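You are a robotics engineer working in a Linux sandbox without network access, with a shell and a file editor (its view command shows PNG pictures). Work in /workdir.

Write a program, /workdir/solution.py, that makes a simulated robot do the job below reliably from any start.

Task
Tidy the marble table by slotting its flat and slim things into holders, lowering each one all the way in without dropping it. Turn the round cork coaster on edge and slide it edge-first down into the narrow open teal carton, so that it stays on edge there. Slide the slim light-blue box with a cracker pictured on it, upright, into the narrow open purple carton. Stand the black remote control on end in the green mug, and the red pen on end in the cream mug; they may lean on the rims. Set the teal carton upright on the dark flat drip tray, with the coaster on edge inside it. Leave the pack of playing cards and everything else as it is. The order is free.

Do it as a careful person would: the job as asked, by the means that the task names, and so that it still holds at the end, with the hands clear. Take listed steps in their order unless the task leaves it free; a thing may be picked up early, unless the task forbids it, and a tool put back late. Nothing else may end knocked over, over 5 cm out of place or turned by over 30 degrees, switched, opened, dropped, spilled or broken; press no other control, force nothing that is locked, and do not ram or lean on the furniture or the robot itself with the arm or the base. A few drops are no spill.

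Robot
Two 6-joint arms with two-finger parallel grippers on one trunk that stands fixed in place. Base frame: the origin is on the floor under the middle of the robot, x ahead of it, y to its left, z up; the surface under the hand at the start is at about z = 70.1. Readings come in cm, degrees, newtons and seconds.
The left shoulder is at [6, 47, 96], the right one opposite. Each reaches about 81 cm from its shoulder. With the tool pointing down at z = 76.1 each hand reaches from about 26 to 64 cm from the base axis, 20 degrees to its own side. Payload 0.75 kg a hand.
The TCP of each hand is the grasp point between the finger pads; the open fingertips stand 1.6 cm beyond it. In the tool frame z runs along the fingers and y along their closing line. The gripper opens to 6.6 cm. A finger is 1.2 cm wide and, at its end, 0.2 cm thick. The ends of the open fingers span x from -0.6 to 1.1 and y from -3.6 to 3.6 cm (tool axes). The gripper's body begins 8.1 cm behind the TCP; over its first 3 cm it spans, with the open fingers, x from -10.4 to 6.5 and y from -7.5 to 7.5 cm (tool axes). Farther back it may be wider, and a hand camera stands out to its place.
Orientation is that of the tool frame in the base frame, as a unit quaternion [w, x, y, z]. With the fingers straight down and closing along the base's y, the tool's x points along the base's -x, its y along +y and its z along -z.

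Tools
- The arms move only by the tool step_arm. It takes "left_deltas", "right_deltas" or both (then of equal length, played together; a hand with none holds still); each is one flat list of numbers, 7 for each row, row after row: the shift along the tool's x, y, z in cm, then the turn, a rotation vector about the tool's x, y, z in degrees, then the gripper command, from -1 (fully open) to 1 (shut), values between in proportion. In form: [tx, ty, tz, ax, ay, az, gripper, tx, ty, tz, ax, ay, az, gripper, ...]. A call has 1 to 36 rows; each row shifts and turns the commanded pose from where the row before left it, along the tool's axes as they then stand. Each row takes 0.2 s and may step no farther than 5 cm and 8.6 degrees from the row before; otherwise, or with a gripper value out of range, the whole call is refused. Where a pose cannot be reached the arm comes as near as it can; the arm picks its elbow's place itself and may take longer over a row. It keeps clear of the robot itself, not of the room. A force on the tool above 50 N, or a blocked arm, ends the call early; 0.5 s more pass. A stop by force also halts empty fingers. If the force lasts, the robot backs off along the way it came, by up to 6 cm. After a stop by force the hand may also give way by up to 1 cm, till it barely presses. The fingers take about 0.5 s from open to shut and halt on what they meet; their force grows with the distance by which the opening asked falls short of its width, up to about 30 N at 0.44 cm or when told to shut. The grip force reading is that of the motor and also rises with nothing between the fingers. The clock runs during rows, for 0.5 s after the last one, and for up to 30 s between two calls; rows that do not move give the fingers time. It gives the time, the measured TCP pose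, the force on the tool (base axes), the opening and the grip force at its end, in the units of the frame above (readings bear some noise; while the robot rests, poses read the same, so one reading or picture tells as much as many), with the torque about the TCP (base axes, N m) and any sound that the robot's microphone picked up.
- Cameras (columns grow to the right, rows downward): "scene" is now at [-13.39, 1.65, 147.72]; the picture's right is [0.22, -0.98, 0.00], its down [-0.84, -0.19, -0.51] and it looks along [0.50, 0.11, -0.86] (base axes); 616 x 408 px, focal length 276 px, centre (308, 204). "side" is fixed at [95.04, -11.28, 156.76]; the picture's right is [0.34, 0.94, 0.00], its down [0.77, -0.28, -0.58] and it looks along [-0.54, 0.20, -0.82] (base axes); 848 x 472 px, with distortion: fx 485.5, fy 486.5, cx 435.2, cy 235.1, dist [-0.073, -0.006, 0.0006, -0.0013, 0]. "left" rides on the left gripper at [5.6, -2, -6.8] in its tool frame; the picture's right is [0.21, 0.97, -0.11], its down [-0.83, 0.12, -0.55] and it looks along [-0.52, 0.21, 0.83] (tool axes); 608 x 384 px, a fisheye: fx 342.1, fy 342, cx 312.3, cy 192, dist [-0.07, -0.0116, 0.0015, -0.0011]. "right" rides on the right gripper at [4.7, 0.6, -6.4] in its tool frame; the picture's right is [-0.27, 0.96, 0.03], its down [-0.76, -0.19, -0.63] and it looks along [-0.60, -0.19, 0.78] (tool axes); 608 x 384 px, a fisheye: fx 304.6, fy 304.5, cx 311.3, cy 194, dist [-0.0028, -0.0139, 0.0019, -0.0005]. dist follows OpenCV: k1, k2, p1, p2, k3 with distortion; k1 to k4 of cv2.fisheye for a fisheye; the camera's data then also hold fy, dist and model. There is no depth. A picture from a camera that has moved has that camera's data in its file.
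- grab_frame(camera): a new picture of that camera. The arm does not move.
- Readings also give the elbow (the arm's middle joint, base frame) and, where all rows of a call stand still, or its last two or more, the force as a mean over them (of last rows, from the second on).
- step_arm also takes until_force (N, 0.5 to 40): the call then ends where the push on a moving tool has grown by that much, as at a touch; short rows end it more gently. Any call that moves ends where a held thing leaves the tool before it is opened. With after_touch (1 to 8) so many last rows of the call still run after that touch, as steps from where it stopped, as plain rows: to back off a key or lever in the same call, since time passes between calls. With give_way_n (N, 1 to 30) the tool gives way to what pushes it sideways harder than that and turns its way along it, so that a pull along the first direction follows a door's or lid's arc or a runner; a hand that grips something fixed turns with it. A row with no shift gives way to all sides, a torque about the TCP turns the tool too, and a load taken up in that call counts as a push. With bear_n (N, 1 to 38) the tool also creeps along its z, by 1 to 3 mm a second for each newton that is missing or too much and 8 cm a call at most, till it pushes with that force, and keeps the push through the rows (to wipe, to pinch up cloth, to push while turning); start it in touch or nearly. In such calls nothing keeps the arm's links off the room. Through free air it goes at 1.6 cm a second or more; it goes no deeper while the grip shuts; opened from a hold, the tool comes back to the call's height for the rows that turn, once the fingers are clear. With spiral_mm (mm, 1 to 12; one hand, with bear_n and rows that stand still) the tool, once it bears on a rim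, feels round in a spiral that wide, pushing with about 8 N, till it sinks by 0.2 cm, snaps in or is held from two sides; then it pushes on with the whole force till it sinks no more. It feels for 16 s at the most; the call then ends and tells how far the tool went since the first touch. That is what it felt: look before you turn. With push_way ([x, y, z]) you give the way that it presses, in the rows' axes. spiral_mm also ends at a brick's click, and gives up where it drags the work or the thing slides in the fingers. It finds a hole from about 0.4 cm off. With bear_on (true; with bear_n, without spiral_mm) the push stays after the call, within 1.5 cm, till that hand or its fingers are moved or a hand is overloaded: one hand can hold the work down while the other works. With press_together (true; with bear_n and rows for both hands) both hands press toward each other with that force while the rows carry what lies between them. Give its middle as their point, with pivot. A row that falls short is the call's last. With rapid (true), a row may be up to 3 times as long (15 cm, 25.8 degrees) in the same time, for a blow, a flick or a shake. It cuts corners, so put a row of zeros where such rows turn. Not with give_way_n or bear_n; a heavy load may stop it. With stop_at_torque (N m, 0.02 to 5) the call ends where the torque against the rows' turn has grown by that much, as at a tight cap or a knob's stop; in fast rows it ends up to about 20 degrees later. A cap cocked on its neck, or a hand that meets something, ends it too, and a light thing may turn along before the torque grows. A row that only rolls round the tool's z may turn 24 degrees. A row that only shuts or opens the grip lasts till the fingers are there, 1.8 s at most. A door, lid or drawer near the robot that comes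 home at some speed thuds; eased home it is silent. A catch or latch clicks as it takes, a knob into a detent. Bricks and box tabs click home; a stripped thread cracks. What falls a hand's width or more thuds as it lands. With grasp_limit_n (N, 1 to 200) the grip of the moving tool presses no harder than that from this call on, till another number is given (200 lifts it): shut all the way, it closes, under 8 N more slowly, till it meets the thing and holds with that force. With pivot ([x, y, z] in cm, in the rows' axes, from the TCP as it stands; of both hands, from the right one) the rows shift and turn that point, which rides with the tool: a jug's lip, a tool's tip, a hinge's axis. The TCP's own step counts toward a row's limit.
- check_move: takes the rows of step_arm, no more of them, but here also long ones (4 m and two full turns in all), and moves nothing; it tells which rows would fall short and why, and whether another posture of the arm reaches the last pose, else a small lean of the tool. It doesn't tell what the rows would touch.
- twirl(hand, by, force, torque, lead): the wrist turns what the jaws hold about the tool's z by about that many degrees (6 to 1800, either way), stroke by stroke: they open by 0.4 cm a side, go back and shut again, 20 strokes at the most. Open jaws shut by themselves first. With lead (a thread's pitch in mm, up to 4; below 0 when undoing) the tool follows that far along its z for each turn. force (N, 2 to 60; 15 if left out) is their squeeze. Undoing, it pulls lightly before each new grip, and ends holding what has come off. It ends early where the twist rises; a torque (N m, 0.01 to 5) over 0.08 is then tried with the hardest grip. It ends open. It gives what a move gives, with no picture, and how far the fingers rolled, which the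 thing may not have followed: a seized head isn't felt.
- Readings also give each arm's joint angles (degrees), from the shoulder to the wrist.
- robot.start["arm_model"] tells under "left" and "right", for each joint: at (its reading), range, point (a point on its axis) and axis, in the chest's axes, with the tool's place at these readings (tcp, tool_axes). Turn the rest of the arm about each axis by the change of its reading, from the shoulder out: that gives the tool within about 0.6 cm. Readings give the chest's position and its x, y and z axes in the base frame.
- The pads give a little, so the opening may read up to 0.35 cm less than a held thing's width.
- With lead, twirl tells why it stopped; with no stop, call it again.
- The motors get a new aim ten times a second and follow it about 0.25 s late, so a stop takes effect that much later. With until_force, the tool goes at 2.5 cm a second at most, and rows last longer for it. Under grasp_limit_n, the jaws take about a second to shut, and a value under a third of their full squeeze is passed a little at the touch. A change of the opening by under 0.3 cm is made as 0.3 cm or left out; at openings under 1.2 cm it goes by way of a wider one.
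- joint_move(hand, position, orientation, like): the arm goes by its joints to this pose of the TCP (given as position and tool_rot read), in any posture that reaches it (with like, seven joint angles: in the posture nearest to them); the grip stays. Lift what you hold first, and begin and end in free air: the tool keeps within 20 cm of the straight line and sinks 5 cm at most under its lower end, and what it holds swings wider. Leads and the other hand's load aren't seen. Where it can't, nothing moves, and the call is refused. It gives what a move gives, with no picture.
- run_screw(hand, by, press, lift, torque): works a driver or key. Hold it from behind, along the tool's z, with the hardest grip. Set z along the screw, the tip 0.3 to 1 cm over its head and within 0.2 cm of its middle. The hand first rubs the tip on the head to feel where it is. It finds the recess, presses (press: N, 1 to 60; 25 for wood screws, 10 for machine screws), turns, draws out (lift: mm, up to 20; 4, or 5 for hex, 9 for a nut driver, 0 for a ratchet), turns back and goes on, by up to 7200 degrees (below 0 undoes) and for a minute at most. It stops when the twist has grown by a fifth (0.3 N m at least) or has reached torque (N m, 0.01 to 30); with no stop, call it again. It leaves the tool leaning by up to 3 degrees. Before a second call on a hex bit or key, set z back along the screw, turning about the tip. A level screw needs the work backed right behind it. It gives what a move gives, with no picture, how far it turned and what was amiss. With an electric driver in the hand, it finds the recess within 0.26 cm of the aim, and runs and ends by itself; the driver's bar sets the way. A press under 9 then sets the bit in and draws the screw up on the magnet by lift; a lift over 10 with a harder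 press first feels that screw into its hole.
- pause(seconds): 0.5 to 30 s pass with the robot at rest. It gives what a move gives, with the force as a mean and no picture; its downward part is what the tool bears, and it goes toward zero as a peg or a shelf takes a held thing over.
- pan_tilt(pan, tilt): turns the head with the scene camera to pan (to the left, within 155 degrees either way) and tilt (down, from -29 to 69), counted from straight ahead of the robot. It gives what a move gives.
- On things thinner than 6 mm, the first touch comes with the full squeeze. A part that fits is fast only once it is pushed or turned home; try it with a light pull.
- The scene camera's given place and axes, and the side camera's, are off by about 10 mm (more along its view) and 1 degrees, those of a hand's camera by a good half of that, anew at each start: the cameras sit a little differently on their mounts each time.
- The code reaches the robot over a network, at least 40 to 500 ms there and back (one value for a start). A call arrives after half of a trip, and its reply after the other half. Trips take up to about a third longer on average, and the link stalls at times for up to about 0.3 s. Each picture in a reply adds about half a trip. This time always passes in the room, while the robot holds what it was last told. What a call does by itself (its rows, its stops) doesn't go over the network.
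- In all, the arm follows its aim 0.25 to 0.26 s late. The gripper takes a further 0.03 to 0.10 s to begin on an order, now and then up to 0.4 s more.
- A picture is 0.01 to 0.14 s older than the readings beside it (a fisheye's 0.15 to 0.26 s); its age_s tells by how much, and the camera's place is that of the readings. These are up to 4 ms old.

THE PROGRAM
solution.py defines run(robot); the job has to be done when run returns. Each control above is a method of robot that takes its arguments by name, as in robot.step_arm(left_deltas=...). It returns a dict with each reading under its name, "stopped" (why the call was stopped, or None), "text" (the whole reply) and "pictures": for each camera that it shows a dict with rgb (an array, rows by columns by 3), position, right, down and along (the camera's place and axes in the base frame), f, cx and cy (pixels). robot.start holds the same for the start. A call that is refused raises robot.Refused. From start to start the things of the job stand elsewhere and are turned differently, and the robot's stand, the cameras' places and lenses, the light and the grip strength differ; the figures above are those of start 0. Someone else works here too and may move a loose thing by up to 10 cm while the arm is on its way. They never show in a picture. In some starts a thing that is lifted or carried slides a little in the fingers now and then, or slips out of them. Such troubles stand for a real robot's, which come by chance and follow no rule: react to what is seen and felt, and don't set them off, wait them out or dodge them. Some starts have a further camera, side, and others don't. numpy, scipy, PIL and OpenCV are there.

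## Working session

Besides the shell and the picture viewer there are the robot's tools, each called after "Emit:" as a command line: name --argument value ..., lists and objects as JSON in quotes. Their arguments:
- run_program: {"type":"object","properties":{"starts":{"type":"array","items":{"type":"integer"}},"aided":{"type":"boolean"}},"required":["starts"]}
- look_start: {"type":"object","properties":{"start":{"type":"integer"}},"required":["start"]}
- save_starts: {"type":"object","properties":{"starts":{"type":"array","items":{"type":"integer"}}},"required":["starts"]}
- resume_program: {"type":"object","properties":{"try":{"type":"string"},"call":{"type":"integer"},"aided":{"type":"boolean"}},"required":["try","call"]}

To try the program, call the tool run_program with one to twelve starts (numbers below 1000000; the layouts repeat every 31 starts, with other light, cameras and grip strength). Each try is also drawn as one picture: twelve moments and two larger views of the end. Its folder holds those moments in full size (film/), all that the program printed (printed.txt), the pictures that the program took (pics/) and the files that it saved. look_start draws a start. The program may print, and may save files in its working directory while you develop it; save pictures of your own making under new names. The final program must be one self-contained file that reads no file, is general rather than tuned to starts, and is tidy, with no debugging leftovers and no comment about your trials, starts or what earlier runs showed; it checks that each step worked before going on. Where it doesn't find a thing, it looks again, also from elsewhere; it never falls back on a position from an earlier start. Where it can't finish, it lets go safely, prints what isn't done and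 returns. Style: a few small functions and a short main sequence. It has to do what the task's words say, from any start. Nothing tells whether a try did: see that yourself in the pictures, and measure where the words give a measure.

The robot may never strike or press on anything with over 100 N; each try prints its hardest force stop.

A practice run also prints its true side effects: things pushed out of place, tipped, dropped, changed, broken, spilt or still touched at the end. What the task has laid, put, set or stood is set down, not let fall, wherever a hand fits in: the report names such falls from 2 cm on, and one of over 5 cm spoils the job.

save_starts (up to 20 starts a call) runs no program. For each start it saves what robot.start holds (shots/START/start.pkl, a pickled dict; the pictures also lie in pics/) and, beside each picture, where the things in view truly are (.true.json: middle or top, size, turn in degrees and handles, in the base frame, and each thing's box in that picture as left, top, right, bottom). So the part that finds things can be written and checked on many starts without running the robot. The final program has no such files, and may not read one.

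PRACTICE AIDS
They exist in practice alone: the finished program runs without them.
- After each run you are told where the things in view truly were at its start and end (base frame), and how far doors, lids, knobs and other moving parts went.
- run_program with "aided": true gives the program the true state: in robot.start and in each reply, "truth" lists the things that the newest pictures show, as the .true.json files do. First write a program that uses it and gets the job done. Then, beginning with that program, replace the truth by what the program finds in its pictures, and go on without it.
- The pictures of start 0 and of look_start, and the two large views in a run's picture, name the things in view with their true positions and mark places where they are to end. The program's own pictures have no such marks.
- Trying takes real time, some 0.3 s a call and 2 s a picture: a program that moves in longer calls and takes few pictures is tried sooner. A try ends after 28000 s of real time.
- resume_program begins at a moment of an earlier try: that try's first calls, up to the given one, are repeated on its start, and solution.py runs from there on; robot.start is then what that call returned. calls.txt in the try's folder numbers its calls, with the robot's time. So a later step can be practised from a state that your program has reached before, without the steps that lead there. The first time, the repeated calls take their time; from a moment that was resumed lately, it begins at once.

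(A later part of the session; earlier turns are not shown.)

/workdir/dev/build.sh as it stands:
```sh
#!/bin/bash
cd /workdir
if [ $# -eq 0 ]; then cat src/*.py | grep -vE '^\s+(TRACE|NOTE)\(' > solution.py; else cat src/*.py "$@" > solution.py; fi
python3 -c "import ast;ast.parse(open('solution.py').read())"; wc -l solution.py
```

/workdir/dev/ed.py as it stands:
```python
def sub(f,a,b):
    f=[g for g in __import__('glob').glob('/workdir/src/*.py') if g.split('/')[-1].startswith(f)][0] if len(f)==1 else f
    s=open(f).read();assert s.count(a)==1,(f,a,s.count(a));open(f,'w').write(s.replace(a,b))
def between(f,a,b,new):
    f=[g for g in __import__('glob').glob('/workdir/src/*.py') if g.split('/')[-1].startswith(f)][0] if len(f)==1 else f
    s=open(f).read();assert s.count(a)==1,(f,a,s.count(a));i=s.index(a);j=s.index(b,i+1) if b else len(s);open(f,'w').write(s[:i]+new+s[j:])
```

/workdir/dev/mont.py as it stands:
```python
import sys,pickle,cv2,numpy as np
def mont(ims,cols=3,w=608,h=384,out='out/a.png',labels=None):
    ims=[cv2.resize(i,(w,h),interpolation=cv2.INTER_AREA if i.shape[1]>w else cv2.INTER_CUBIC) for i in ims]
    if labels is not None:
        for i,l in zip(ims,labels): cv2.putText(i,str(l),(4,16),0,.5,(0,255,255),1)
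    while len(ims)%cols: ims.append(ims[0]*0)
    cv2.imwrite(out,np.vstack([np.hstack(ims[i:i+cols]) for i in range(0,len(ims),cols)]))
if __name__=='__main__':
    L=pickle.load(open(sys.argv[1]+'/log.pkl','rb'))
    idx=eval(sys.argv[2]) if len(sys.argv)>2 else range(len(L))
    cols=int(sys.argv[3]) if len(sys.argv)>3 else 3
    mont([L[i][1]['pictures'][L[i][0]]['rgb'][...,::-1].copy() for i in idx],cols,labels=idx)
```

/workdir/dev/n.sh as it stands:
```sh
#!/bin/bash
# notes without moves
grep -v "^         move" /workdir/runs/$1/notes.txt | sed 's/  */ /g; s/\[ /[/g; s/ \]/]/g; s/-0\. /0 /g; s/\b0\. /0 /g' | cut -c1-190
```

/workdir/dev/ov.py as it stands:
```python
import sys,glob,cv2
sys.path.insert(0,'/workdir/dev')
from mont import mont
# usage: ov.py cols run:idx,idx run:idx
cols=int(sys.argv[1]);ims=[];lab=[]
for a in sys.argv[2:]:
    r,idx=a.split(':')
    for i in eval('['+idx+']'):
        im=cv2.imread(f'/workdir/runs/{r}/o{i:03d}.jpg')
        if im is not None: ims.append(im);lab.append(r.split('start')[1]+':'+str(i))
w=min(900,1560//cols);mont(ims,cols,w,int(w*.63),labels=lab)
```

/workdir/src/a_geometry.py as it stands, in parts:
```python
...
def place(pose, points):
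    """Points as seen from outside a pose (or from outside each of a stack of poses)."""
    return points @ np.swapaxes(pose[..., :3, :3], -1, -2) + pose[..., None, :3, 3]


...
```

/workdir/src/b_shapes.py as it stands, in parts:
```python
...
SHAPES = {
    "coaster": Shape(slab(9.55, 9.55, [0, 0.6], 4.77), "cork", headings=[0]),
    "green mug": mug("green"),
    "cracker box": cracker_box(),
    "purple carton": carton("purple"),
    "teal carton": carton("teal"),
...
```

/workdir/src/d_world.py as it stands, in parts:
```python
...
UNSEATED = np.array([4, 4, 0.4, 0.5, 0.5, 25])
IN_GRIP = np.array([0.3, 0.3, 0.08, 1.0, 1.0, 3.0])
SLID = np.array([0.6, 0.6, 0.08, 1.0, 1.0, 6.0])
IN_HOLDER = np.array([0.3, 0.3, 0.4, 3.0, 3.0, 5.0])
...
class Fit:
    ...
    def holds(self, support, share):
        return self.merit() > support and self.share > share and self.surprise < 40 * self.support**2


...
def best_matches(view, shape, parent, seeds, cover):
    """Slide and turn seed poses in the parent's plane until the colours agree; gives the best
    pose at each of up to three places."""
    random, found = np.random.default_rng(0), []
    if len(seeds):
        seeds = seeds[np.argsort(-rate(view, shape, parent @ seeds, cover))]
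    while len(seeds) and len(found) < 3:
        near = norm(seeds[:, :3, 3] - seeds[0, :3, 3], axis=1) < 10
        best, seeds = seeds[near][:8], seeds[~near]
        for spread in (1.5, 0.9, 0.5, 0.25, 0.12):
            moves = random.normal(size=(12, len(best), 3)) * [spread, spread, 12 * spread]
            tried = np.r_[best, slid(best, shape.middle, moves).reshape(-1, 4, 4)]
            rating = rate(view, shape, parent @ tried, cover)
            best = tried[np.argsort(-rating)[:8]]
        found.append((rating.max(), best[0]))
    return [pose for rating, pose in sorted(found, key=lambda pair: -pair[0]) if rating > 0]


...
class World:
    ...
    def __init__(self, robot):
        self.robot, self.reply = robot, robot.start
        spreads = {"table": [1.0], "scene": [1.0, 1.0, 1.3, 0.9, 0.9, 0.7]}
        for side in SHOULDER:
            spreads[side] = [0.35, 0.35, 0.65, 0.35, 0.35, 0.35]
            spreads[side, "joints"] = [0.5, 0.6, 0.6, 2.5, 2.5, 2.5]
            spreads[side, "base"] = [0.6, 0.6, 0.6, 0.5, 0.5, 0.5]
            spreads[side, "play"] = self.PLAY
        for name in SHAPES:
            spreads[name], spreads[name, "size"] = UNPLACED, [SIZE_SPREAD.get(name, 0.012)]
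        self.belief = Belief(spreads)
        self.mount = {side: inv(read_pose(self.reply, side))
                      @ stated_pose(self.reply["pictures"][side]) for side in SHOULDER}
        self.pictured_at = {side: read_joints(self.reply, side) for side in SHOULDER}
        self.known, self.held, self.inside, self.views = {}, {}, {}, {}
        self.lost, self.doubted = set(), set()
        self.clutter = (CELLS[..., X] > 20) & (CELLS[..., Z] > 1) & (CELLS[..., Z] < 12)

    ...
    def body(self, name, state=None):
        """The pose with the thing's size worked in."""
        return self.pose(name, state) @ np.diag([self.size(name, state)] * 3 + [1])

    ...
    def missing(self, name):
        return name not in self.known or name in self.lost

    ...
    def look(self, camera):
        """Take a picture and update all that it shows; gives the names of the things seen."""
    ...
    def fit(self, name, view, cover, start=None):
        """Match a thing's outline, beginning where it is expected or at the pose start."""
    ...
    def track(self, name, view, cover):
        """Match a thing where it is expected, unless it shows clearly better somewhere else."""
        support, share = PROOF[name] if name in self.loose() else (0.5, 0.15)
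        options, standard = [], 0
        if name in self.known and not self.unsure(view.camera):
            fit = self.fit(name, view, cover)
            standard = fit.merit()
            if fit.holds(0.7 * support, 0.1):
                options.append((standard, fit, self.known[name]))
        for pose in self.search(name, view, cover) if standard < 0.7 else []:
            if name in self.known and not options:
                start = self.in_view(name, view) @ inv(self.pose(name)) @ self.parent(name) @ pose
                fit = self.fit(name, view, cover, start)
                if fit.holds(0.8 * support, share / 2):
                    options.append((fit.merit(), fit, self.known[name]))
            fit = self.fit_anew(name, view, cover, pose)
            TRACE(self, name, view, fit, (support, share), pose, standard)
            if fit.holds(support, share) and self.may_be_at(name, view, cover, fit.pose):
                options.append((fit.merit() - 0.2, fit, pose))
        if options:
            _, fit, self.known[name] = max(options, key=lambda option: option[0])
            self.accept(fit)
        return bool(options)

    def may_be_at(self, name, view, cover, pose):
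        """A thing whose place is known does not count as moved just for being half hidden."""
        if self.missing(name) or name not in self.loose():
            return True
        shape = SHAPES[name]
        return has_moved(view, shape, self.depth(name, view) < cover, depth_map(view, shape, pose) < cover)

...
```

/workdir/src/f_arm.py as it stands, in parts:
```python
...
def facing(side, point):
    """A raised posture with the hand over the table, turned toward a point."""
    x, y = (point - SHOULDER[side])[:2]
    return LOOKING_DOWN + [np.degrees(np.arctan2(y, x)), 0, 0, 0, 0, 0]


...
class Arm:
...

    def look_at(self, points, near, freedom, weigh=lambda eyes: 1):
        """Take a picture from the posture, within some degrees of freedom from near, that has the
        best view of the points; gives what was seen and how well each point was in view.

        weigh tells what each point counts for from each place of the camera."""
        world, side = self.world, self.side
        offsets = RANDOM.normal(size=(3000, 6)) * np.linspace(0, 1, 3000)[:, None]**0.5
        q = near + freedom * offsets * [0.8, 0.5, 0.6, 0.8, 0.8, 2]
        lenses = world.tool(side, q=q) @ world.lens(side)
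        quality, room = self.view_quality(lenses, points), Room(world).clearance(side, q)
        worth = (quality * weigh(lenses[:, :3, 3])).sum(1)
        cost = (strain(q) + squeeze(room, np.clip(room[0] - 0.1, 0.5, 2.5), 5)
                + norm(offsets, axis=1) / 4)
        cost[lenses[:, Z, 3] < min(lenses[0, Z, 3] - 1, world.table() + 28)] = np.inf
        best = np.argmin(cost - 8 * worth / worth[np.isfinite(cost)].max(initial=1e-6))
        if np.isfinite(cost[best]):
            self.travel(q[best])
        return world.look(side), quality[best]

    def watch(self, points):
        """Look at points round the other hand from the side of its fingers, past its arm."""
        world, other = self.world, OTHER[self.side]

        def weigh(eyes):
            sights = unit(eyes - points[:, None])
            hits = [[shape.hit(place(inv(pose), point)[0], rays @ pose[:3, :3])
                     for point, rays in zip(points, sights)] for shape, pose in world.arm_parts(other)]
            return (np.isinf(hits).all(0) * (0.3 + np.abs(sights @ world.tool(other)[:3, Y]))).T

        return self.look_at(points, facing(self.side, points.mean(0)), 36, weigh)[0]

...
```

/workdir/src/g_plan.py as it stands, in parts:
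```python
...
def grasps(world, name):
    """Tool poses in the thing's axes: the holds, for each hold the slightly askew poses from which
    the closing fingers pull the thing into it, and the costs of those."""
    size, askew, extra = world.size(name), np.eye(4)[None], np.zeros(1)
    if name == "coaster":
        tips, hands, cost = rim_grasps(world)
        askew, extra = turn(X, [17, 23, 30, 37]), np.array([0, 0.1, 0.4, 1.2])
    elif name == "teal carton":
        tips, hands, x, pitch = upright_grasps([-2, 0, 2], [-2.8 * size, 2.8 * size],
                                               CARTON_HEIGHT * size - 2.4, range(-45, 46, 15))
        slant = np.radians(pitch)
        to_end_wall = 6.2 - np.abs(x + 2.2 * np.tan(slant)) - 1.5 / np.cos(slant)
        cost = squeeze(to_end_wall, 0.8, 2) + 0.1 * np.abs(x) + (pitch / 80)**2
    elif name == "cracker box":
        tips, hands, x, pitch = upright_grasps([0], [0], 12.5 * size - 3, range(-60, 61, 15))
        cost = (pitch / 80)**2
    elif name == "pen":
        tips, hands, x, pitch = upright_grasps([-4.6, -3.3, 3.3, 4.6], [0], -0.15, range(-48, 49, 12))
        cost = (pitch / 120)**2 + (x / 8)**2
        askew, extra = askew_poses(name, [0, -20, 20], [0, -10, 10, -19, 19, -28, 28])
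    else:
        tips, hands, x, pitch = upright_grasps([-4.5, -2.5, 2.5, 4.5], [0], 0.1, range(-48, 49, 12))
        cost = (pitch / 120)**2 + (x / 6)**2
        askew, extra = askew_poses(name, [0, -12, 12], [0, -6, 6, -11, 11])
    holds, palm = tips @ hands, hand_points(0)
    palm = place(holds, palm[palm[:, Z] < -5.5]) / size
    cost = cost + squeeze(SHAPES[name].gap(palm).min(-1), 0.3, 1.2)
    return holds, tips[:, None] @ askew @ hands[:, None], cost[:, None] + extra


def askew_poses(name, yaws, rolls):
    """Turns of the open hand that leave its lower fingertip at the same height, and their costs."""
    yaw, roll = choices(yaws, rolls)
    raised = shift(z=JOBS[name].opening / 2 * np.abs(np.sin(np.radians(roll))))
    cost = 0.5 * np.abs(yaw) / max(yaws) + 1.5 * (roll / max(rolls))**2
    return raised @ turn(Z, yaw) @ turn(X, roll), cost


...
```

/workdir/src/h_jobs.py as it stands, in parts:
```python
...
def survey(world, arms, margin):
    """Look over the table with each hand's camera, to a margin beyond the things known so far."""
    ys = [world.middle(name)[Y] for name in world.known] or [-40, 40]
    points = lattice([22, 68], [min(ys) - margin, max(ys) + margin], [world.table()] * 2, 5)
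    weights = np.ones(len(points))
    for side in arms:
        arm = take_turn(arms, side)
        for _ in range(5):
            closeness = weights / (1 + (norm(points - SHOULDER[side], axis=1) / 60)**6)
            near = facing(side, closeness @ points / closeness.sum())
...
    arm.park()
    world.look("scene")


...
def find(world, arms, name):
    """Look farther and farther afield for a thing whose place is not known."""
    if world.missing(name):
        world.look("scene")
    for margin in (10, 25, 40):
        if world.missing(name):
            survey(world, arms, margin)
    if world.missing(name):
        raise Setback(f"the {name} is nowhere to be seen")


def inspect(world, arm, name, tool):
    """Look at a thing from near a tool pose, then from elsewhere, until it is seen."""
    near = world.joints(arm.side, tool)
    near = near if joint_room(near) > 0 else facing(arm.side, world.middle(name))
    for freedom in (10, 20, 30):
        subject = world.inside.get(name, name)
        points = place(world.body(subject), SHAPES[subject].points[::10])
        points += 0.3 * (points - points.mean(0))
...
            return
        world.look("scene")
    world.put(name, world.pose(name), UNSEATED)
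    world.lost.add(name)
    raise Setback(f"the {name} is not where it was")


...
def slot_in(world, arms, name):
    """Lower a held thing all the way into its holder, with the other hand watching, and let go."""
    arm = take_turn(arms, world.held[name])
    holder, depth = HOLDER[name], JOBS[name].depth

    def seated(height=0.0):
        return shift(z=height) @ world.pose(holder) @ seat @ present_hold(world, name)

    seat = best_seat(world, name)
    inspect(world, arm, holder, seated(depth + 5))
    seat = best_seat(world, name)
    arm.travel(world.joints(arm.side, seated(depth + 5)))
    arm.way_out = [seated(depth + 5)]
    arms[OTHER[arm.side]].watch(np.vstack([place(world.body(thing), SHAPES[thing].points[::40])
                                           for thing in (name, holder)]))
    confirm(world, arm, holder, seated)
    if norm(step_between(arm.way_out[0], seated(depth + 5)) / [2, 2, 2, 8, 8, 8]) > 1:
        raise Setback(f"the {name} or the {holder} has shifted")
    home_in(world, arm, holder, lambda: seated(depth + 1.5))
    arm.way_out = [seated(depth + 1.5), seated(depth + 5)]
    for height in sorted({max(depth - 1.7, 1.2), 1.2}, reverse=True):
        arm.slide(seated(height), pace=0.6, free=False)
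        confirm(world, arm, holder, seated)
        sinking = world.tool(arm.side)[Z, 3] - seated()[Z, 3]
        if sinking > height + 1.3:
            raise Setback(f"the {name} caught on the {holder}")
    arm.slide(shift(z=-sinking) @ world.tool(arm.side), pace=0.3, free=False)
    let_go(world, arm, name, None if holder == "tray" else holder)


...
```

Emit:
run_program --starts '[6,7,8,9]' --aided true

```text
start 6: the program ran to its end; ended at 595 s after 265 calls; force stops 0; side effects: none; picture: runs/016_start6/film.png
truly, at the start (base frame, cm): remote control middle [24.0, 6.5, 72.2], turned 16.0 degrees; pen middle [24.2, 25.9, 71.9], turned -59.0 degrees; mug top [51.8, 1.2, 72.1], turned 108.0 degrees; coaster middle [40.8, 43.8, 78.9], turned -97.0 degrees; cracker box middle [49.2, 68.1, 77.4], turned 171.0 degrees; tea carton top [40.8, 43.8, 71.6], turned -7.0 degrees; peppermint tea box middle [39.0, 26.0, 75.0], turned 63.0 degrees; drip tray middle [70.6, 28.0, 72.1], turned 170.0 degrees; pack of cards middle [35.3, 11.2, 81.8], turned -97.0 degrees; mug middle [38.6, 10.8, 76.1], turned -7.0 degrees; mug middle [28.0, -13.8, 76.1], turned -157.0 degrees; berry tea box middle [40.8, 43.8, 75.0], turned -7.0 degrees; mug middle [51.3, 2.9, 76.1], turned 108.0 degrees; crisp box middle [48.3, -19.1, 73.5], turned -72.0 degrees; embossed glass middle [57.6, 58.0, 76.4], turned -15.0 degrees; folded paper middle [60.7, 2.4, 71.9], its own corners [[61.5, 8.7, 72.7], [59.4, -3.8, 71.4], [60.1, -3.9, 71.4], [62.0, 8.6, 72.7]], 100% lying open
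truly, at the end (base frame, cm): remote control middle [30.1, -13.2, 80.8], turned -148.0 degrees; mug top [29.6, -13.1, 72.1], turned -157.0 degrees; pen middle [52.0, 3.5, 78.8], turned 84.0 degrees; coaster middle [68.2, 28.2, 76.6], turned -177.0 degrees; tea carton top [69.3, 27.9, 71.9], turned -178.0 degrees; cracker box middle [41.2, 43.9, 77.7], turned -96.0 degrees; peppermint tea box middle [69.3, 27.9, 75.3], turned -178.0 degrees; drip tray middle [70.6, 28.0, 72.1], turned 170.0 degrees
truly, parts that move: tea box flap turns from 0 (shut) to 160 (open) degrees: 80 at the start, 80 to 80 on the way, 80 at the end

start 7: the program ran to its end; ended at 903 s after 373 calls; force stops 0; side effects: none; picture: runs/016_start7/film.png
truly, at the start (base frame, cm): remote control middle [32.0, -8.5, 72.3], turned -167.0 degrees; pen middle [28.2, 14.6, 71.9], turned 76.0 degrees; mug top [61.0, -6.2, 72.1], turned -112.0 degrees; coaster middle [43.6, 30.3, 79.4], turned -89.0 degrees; tea carton top [45.9, 10.0, 71.7], turned -149.0 degrees; cracker box middle [38.4, 49.3, 77.8], turned -96.0 degrees; tea carton top [43.6, 30.3, 71.7], turned 1.0 degrees; peppermint tea box middle [45.9, 10.0, 75.3], turned -149.0 degrees; drip tray middle [68.7, 19.8, 72.2], turned 103.0 degrees; pack of cards middle [42.4, -2.7, 81.9], turned -89.0 degrees; mug middle [45.7, -2.7, 76.2], turned 1.0 degrees; mug middle [34.7, -24.2, 76.2], turned -146.0 degrees; berry tea box middle [43.6, 30.3, 75.3], turned 1.0 degrees; embossed glass middle [65.3, 39.3, 76.7], turned 17.0 degrees; mug middle [60.3, -7.9, 76.2], turned -112.0 degrees; embossed glass middle [57.2, 52.6, 76.7], turned -59.0 degrees
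truly, at the end (base frame, cm): remote control middle [35.9, -24.1, 80.2], turned -168.0 degrees; mug top [35.5, -22.6, 72.1], turned -144.0 degrees; pen middle [60.9, -5.5, 78.0], turned -64.0 degrees; coaster middle [68.4, 20.3, 77.0], turned -143.0 degrees; tea carton top [68.4, 21.2, 72.0], turned -65.0 degrees; cracker box middle [43.3, 30.4, 78.1], turned 91.0 degrees; tea carton top [43.6, 30.3, 71.7], turned 0.0 degrees; peppermint tea box middle [68.4, 21.2, 75.6], turned -65.0 degrees; drip tray middle [68.7, 19.8, 72.2], turned 103.0 degrees; embossed glass middle [55.4, 69.2, 76.7], turned -112.0 degrees
Trying again: the remote or the load has shifted
Trying again: the remote is nowhere to be seen

start 8: the program ran to its end; ended at 517 s after 254 calls; force stops 0; side effects: none; picture: runs/016_start8/film.png
truly, at the start (base frame, cm): remote control middle [22.7, -15.4, 72.1], turned -179.0 degrees; mug top [39.9, -26.9, 71.9], turned 157.0 degrees; pen middle [28.0, 5.0, 71.7], turned -143.0 degrees; mug top [55.6, -10.0, 71.9], turned 138.0 degrees; coaster middle [33.6, 24.8, 78.9], turned -84.0 degrees; tea carton top [39.8, 6.4, 71.5], turned 82.0 degrees; cracker box middle [22.8, 37.5, 77.4], turned 177.0 degrees; tea carton top [33.6, 24.8, 71.5], turned 6.0 degrees; peppermint tea box middle [39.8, 6.4, 74.9], turned 82.0 degrees; drip tray middle [60.3, 21.0, 72.0], turned 27.0 degrees; pack of cards middle [35.5, -8.2, 81.6], turned -84.0 degrees; mug middle [38.7, -7.9, 76.0], turned 6.0 degrees; berry tea box middle [33.6, 24.8, 74.9], turned 6.0 degrees; mug middle [38.2, -26.2, 76.0], turned 157.0 degrees; embossed glass middle [55.6, 36.2, 76.5], turned 56.0 degrees; mug middle [54.3, -8.8, 76.0], turned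 138.0 degrees
truly, at the end (base frame, cm): remote control middle [40.1, -26.4, 80.7], turned -122.0 degrees; mug top [39.9, -26.9, 71.9], turned 157.0 degrees; pen middle [55.8, -10.8, 77.8], turned 124.0 degrees; mug top [55.6, -10.0, 71.9], turned 138.0 degrees; coaster middle [59.0, 21.5, 76.6], turned 26.0 degrees; tea carton top [58.4, 21.2, 71.8], turned -153.0 degrees; cracker box middle [33.8, 25.1, 77.7], turned 97.0 degrees; peppermint tea box middle [58.4, 21.2, 75.2], turned -153.0 degrees; drip tray middle [60.3, 21.0, 72.0], turned 27.0 degrees; embossed glass middle [44.8, 63.1, 76.5], turned -72.0 degrees
truly, parts that move: tea box flap turns from 0 (shut) to 160 (open) degrees: 80 at the start, 80 to 80 on the way, 80 at the end

start 9: the program ran to its end; ended at 556 s after 282 calls; force stops 0; side effects: none; picture: runs/016_start9/film.png
truly, at the start (base frame, cm): remote control middle [31.7, -11.7, 70.4], turned -170.0 degrees; mug top [38.4, -29.5, 70.2], turned 91.0 degrees; pen middle [28.3, 15.6, 70.0], turned -78.0 degrees; mug top [56.9, -15.1, 70.2], turned 118.0 degrees; coaster middle [41.6, 23.8, 77.2], turned -90.0 degrees; tea carton top [47.0, 9.4, 69.8], turned -85.0 degrees; cracker box middle [38.8, 39.4, 75.7], turned -135.0 degrees; tea carton top [41.6, 23.8, 69.8], turned 0.0 degrees; peppermint tea box middle [47.0, 9.4, 73.2], turned -85.0 degrees; drip tray middle [60.7, 10.3, 70.3], turned -87.0 degrees; pack of cards middle [40.3, -9.2, 79.9], turned -90.0 degrees; berry tea box middle [41.6, 23.8, 73.2], turned 0.0 degrees; mug middle [43.6, -9.2, 74.3], turned 0.0 degrees; embossed glass middle [52.4, 43.0, 74.9], turned -16.0 degrees; embossed glass middle [62.6, 30.1, 74.9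], turned -2.0 degrees; mug middle [56.1, -13.5, 74.3], turned 118.0 degrees
truly, at the end (base frame, cm): remote control middle [38.0, -28.7, 78.3], turned 180.0 degrees; mug top [38.0, -30.1, 70.2], turned 86.0 degrees; pen middle [54.7, -14.8, 76.9], turned 173.0 degrees; mug top [56.9, -15.1, 70.2], turned 118.0 degrees; coaster middle [60.3, 12.9, 74.8], turned 106.0 degrees; tea carton top [60.8, 12.3, 70.1], turned -73.0 degrees; cracker box middle [41.7, 23.6, 75.9], turned -90.0 degrees; tea carton top [41.6, 23.7, 69.8], turned 0.0 degrees; peppermint tea box middle [60.8, 12.3, 73.5], turned -73.0 degrees; drip tray middle [60.7, 10.3, 70.3], turned -87.0 degrees; embossed glass middle [48.7, 58.7, 74.9], turned -130.0 degrees
Trying again: the green mug or the load has shifted
```

```bash
cd /workdir && dev/n.sh 016_start7 | grep -B22 -A3 -m1 "SETBACK" | cut -c1-150; echo; dev/n.sh 016_start9 | grep -B6 -m1 "SETBACK"| cut -c1-150
```

```text
 pic 56 l 324 crac* purp crea T:[0.4 0 5.] err [0.2 0 0.1] tilt 0 z80.6
 pic 57 r 324 coas crac* purp teal crea tray T:[0.4 0 5.] err [0.2 0 0.1] tilt 0 z80.6
confirm purple carton True [0 0 0 0.1 0.2 0.] [-0.1 0 -0.1 0.1 0 0.1]
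 pic 58 l 330 crac* purp T:[0.3 0 5.] err [0.2 0 0.1] tilt 0 z77.6
 pic 59 r 330 coas crac* purp teal crea tray T:[0.3 0 5.] err [0.1 0 0.1] tilt 0 z77.6
confirm purple carton True [0 0 0 0 -0.7 -0.2] [0.1 0.1 5.7 -0.2 -0.3 -0.5]
 pic 60 l 334 crac* purp T:[0.4 0.1 5.] err [0.2 0 0.1] tilt 1 z73.3
 pic 61 r 334 coas crac* purp teal crea tray T:[0.3 0.1 5.] err [0 0 0.1] tilt 1 z73.3
confirm purple carton True [-0.1 0 0 0 0.1 -0.] [0 0 1.4 -0.3 0 -0.1]
> let_go cracker box purple carton
 pic 62 r 343 coas crac purp teal crea tray 
PLAN remote right 1.4 False False
> pick remote
 pic 63 r 358 gree crac purp remo pen 
 pic 64 r 363 remo pen 
confirm remote True [0 0 0 0 0 -0.1] [0.8 -0.1 3.7 0.3 0 -0.1]
 pic 65 r 366 pen LOST {'remote'}
 try remote [34.5 -4.6 72.2] sup 0.78 share 0.85 match 0.58
 try remote [48.7 -57.7 72.2] sup 0.40 share 0.66 match 0.53
 try remote [37.4 -57.5 72.2] sup 0.35 share 0.67 match 0.44
 pic 66 s 366 coas gree crac purp teal crea pen tray LOST {'remote'}
confirm remote False [0 0 0 0 0 0.] [0 0 0.1 -0.1 -0.1 -0.2]
! SETBACK pick the remote or the load has shifted
 try remote [34.8 -5.4 72.2] sup 0.74 share 0.99 match 0.65
 try remote [53.2 -57. 72.2] sup 0.15 share 0.78 match 0.44
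 try remote [37.3 -57.6 72.2] sup 0.38 share 0.67 match 0.45

> slot_in remote
 pic 69 r 363 gree remo* tray T:[-2.3 0.5 1.8] err [-0.6 0.3 -0.6] tilt 71 z82.9
 pic 70 l 375 coas gree purp teal crea remo* pen tray NEW remote [-0.6 0.9 1.1] T:[-2.2 0.5 1.7] err [-1. 0.3 0.7] tilt 86 z83.9
 pic 71 r 375 T:[-2.2 0.5 1.7] err [-1. 0.3 0.7] tilt 86 z83.9
 pic 72 l 375 coas gree purp teal crea remo* pen tray NEW green mug [-0.3 0.7 -0.1] NEW remote [-0.2 0.3 -0.6] T:[-2.2 0.5 1.7] err [-0.4 0.3 0.7] til
confirm green mug True [0.3 -0.3 -0.5 -38.5 2.1 12.] [-12.9 0.7 7.2 -37.9 11.7 14.8]
! SETBACK slot_in the green mug or the load has shifted
```

```bash
cd /workdir && dev/n.sh 016_start7 | grep "try remote \[3[45]\|NEW remote" | cut -c1-90 | sed -n 3,14p; python3 dev/ov.py 3 016_start7:65,57,70 016_start9:69,70,72 016_start8:$(dev/n.sh 016_start8 | awk '/> slot_in/{c=0;f=1} f&&/pic/{c++; if(c==2){printf "%s,",$2;f=0}}' | cut -d, -f2,4,5)
```

```text
 try remote [34.8 -5.4 72.2] sup 0.74 share 0.99 match 0.65
 try remote [35. -4.1 72.2] sup 0.64 share 1.00 match 0.38
 try remote [35. -4.4 72.2] sup 0.65 share 1.00 match 0.43
 try remote [35. -5.2 72.2] sup 0.74 share 1.00 match 0.39
 try remote [34.7 -4.4 72.2] sup 0.78 share 1.00 match 0.61
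 try remote [34.6 -4.5 72.2] sup 0.76 share 1.00 match 0.65
 try remote [34.9 -3.6 72.2] sup 0.59 share 0.25 match 0.20
 try remote [35.1 -4.1 72.2] sup 0.71 share 1.00 match 0.44
 try remote [34.6 -4.5 72.2] sup 0.76 share 1.00 match 0.65
 try remote [34.7 -4.4 72.2] sup 0.77 share 0.89 match 0.76
 try remote [34.9 -4.2 72.2] sup 0.62 share 1.00 match 0.28
 try remote [34.8 -4.3 72.2] sup 0.76 share 1.00 match 0.46
```

View /workdir/out/a.png

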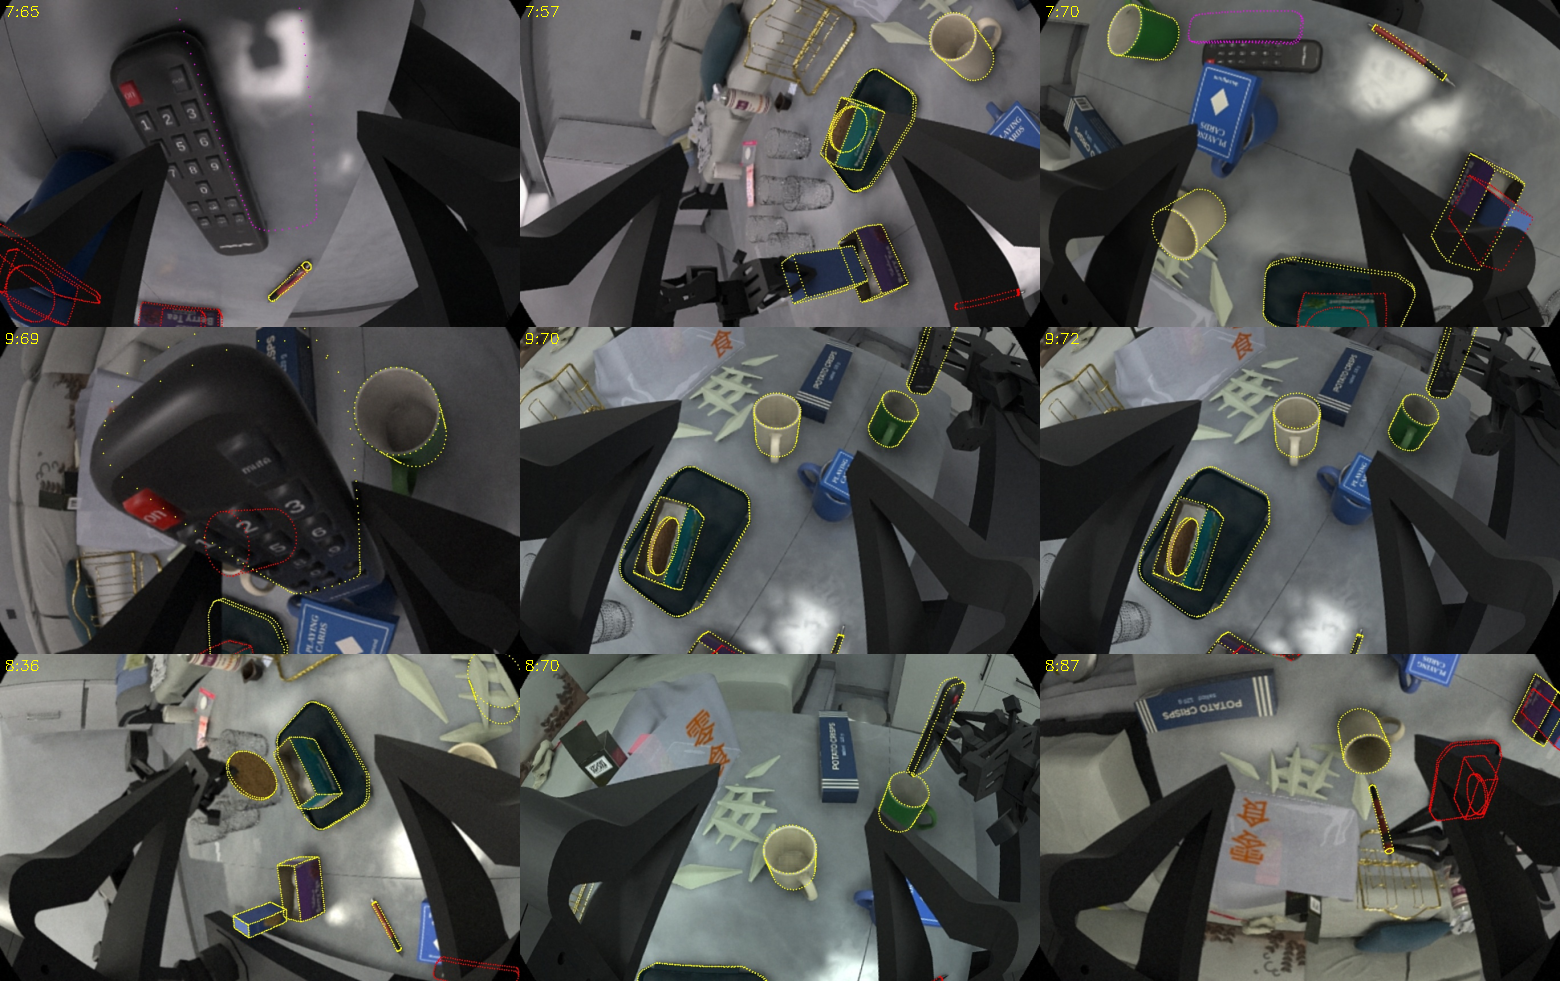

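```bash
cd /workdir && cat > dev/g3.py <<'E'
# true in-hand motion and the estimate's error, where either is notable
import glob,sys,re,numpy as np
for d in sorted(glob.glob('runs/'+sys.argv[1])):
    seqs=[]
    for l in open(d+'/notes.txt'):
        m=re.match(r'> pick (.*)',l)
        if m: seqs.append((m[1],[]))
        m=re.match(r'  pic (\d+) (\w).*T:\[(.*?)\] err \[(.*?)\] tilt (\d+)',l)
        if m: seqs[-1][1].append((m[1]+m[2],np.array(m[3].split(),float),np.array(m[4].split(),float),m[5]))
    for n,s in seqs:
        if s and (max(np.linalg.norm(x[1]-s[0][1]) for x in s[-4:])>float(sys.argv[2]) or max(np.linalg.norm(x[2]) for x in s[-6:])>float(sys.argv[2])):
            o=[];p=None
            for x in s:
                if p is None or np.linalg.norm(x[1]-p[1])>.5 or np.linalg.norm(x[2]-p[2])>.5 or x is s[-1]: o.append('%s T(%s) e%.1f t%s'%(x[0],','.join('%g'%v for v in x[1]),np.linalg.norm(x[2]),x[3]));p=x
            print(d[5:],n,' | '.join(o[:6]+o[6:][-1:]))
E
python3 dev/g3.py '01[236]*' 0.7 | head -20
```

```text
016_start6 remote 68r T(-1.9,-0.3,3.4) e0.4 t0 | 70r T(-2.1,0.4,3.3) e0.5 t94 | 79l T(-1.9,0.4,3.4) e0.5 t90
016_start7 remote 120r T(-4.4,-0.9,2.2) e0.9 t0 | 122r T(-4.7,-1.4,2) e1.4 t88 | 123l T(-4.6,-1.1,2.2) e1.2 t91 | 132s T(-4.7,-1.2,2.1) e1.1 t97
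016_start9 remote 67r T(-2.3,0.8,2.4) e0.9 t0 | 69r T(-2.3,0.5,1.8) e0.9 t71 | 70l T(-2.2,0.5,1.7) e1.3 t86 | 72l T(-2.2,0.5,1.7) e0.9 t86 | 86s T(-2.1,0.6,1.7) e0.9 t96
```

```bash
cd /workdir && export OMP_NUM_THREADS=1 && cat dev/p1.py; cat > /tmp/e.py <<'E'
exec(open('dev/ed.py').read())
sub('g','askew_poses(name, [0, -12, 12], [0, -6, 6, -11, 11])','askew_poses(name, [0], [0, -6, 6, -11, 11])')
sub('g','cost = 0.5 * np.abs(yaw) / max(yaws) +','cost = np.abs(yaw) / 40 +')
sub('d','''            moves = random.normal(size=(12, len(best), 3)) * [spread, spread, 12 * spread]
''','''            moves = spread * random.normal(size=(12, len(best), 3)) * [1, 1, 12 * any(shape.headings)]
''')
sub('d','IN_GRIP = np.array([0.3, 0.3, 0.08, 1.0, 1.0, 3.0])','IN_GRIP = np.array([0.3, 0.3, 0.08, 1.5, 1.5, 3.0])')
sub('d','SLID = np.array([0.6, 0.6, 0.08, 1.0, 1.0, 6.0])','SLID = np.array([0.6, 0.6, 0.08, 2.5, 2.5, 6.0])')
sub('d','''            if fit.holds(support, share) and self.may_be_at''','''            if fit.holds(support * self.strictness(name, pose), share) and self.may_be_at''')
sub('d','''    def may_be_at(''','''    def strictness(self, name, pose):
        """A lost thing is most readily taken to be near its old place, and the longer a thing is
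        searched for, the less proof will do."""
        near = name in self.lost and norm((pose - self.known[name])[:3, 3]) < 11
        return 0.8**near * 0.9**self.searches[name]

    def may_be_at(''')
sub('d','self.lost, self.doubted = set(), set()','self.lost, self.doubted, self.searches = set(), set(), dict.fromkeys(SHAPES, 0)')
sub('h','''    for margin in (10, 25, 40):
        if world.missing(name):
            survey(world, arms, margin)
''','''    for world.searches[name], margin in enumerate((10, 25, 40)):
        if world.missing(name):
            survey(world, arms, margin)
    world.searches[name] = 0
''')
# aim without a picture
sub('f','''    def look_at(self, points, near, freedom, weigh=lambda eyes: 1):
        """Take a picture from the posture, within some degrees of freedom from near, that has the
        best view of the points; gives what was seen and how well each point was in view.
''','''    def aim_at(self, points, near, freedom, weigh=lambda eyes: 1):
        """Go to the posture, within some degrees of freedom from near, in which the camera has the
        best view of the points; gives how well each of them is in view.
''')
sub('f','return world.look(side), quality[best]','return quality[best]')
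sub('f','return self.look_at(points, facing(self.side, points.mean(0)), 36, weigh)[0]','self.aim_at(points, facing(self.side, points.mean(0)), 36, weigh)')
sub('f','"""Look at points round the other hand from','"""Aim at points round the other hand from')
sub('h','''            weights *= 1 - 0.6 * arm.look_at(points, near, 30, lambda eyes: weights)[1]
''','''            weights *= 1 - 0.6 * arm.aim_at(points, near, 30, lambda eyes: weights)
            world.look(side)
''')
sub('h','''        subject = world.inside.get(name, name)
        points = place(world.body(subject), SHAPES[subject].points[::10])
        points += 0.3 * (points - points.mean(0))
        if name in arm.look_at(points, near, freedom)[0]:
''','''        arm.aim_at(points_round(world, [world.inside.get(name, name)], 40), near, freedom)
        if name in world.look(arm.side):
''')
sub('h','''def inspect(''','''def points_round(world, names, count):
    """Points that take in these things with a margin."""
    points = np.vstack([place(world.body(name), SHAPES[name].points) for name in names])
    return (points + 0.3 * (points - points.mean(0)))[::len(points) // count]


def inspect(''')
sub('h','''watch(np.vstack([place(world.body(thing), SHAPES[thing].points[::40])
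                                           for thing in (name, holder)]))''','''watch(points_round(world, [name, holder], 24))''')
E
python3 /tmp/e.py; timeout 500 python3 dev/p1.py "range(31)" | cut -c1-150 | head -40
```

```text
exec(open('/workdir/dev/lib.py').read())
for s in eval(sys.argv[1]):
    try: w=true_world(s)
    except Exception as e: print(s,'?',e);continue
    o=[];t=time.time()
    for n in JOBS:
        if n not in w.known: o.append(n[:4]+' ?');continue
        for k in range(3):
            p=make_plan(w,n);T=w.pose(n)@p.approach
            o.append(f'{n[:4]} {p.side[0].upper()} {p.cost:.1f}'+(f' PUSH {p.approach[:3,3]} z{T[:3,2]} x{T[:3,0]}' if p.hold is None else ' RELAY' if p.goal is not None else ''))
            if not np.isfinite(p.cost) or p.hold is None: break
            if p.goal is None:
                r=Room(w,n);g,c=goals_for(w,r,n);w.put(n,g[np.argmin(c+setting_cost(r,n,p.side,g@p.hold))],UNPLACED);break
            w.put(n,p.goal,UNPLACED)
    print(s,' | '.join(o),f'{time.time()-t:.0f}s',flush=True)
0 teal L 1.0 | coas L 0.5 | crac L 0.0 | remo R 0.2 | pen L 2.7 RELAY | pen R 0.2 3s
1 teal L 1.2 | coas L 0.2 | crac L 0.0 | remo R 0.8 | pen R 0.5 2s
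2 teal L 1.0 | coas L 0.3 | crac L 0.0 | remo R 2.7 | pen L 1.1 2s
3 teal L 1.8 | coas L 0.2 | crac L 0.0 | remo R 0.7 | pen R 0.2 2s
4 teal L 0.9 | coas L 0.3 | crac L 0.0 | remo R 1.0 | pen L 1.1 3s
5 teal L 0.3 | coas L 0.1 | crac L 0.0 | remo R 0.3 | pen L 0.4 2s
6 teal L 0.5 | coas L 0.2 | crac L 0.0 | remo R 1.2 | pen L 1.1 2s
7 teal L 0.9 | coas L 0.3 | crac L 0.0 | remo R 1.2 | pen R 0.4 2s
8 teal L 0.5 | coas L 0.5 | crac L 0.6 | remo R 5.0 PUSH [ 3.85 -2.77  2.07] z[-0.5   0.28 -0.82] x[ 0.72 -0.4  -0.57] | pen L 1.0 3s
9 teal L 1.2 | coas L 0.9 | crac L 0.0 | remo R 2.5 | pen R 0.5 2s
10 teal L 0.6 | coas L 0.5 | crac L 0.0 | remo R 0.2 | pen L 1.4 2s
11 teal L 0.9 | coas L 0.4 | crac L 0.0 | remo L 6.2 PUSH [-4.31 -2.5   1.7 ] z[-0.6  -0.37 -0.71] x[ 0.42 -0.9   0.12] | pen L 0.8 3s
12 teal L 3.3 | coas L 1.2 | crac L 0.0 | remo R 1.4 | pen R 1.1 2s
13 teal R 1.1 | coas R 0.1 | crac R 0.1 | remo R 1.5 | pen R 1.7 3s
14 teal L 0.4 | coas L 0.1 | crac L 0.0 | remo R 3.4 | pen R 0.7 3s
15 teal L 1.1 | coas L 0.2 | crac L 0.0 | remo R 0.3 | pen L 0.6 2s
16 teal L 1.9 | coas L 0.4 | crac L 0.0 | remo R 0.3 | pen R 0.9 3s
17 teal L 0.4 | coas L 0.2 | crac L 0.0 | remo R 0.3 | pen R 0.2 3s
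18 teal L 1.6 | coas L 0.4 | crac L 0.0 | remo R 2.4 | pen L 1.2 3s
19 teal L 0.8 | coas L 0.5 | crac L 0.0 | remo R 0.9 | pen R 0.9 3s
20 teal L 1.9 | coas L 0.8 | crac L 0.0 | remo R 0.2 | pen R 0.4 3s
21 teal L 0.9 | coas L 0.5 | crac L 0.0 | remo R 0.7 | pen R 1.1 3s
22 teal L 2.5 | coas L 0.7 | crac L 0.0 | remo R 0.7 | pen R 0.5 2s
23 teal L 1.4 | coas L 0.5 | crac L 0.0 | remo R 5.1 PUSH [-5.77  2.34  1.83] z[-0.7   0.09 -0.71] x[ 0.25 -0.9  -0.35] | pen L 1.5 3s
24 teal L 1.8 | coas L 0.9 | crac L 0.0 | remo R 3.8 PUSH [ 6.34 -2.43  1.88] z[-0.57  0.42 -0.71] x[ 0.06 -0.84 -0.54] | pen L 1.4 3s
25 teal L 2.3 | coas L 0.5 | crac L 0.0 | remo R 0.3 | pen R 0.5 2s
26 teal R 1.6 | coas R 0.1 | crac L 2.5 RELAY | crac R 0.0 | remo R 0.2 | pen R 0.6 3s
27 teal L 2.1 | coas L 0.4 | crac L 0.0 | remo R 0.3 | pen R 0.7 2s
28 teal L 2.7 | coas L 0.5 | crac L 0.0 | remo R 0.5 | pen R 0.4 2s
29 teal L 1.1 | coas L 0.9 | crac L 0.0 | remo R 0.7 | pen R 1.3 2s
30 teal R 1.7 | coas R 0.0 | crac L 0.0 | remo R 1.0 | pen R 0.4 2s
```

```bash
cd /workdir && dev/build.sh dev/hooks.py; df -h /workdir | tail -1; du -sh runs
```

```text
1740 solution.py
/dev/vda        252G  4.1G   78G   6% /
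2.3G	runs
```

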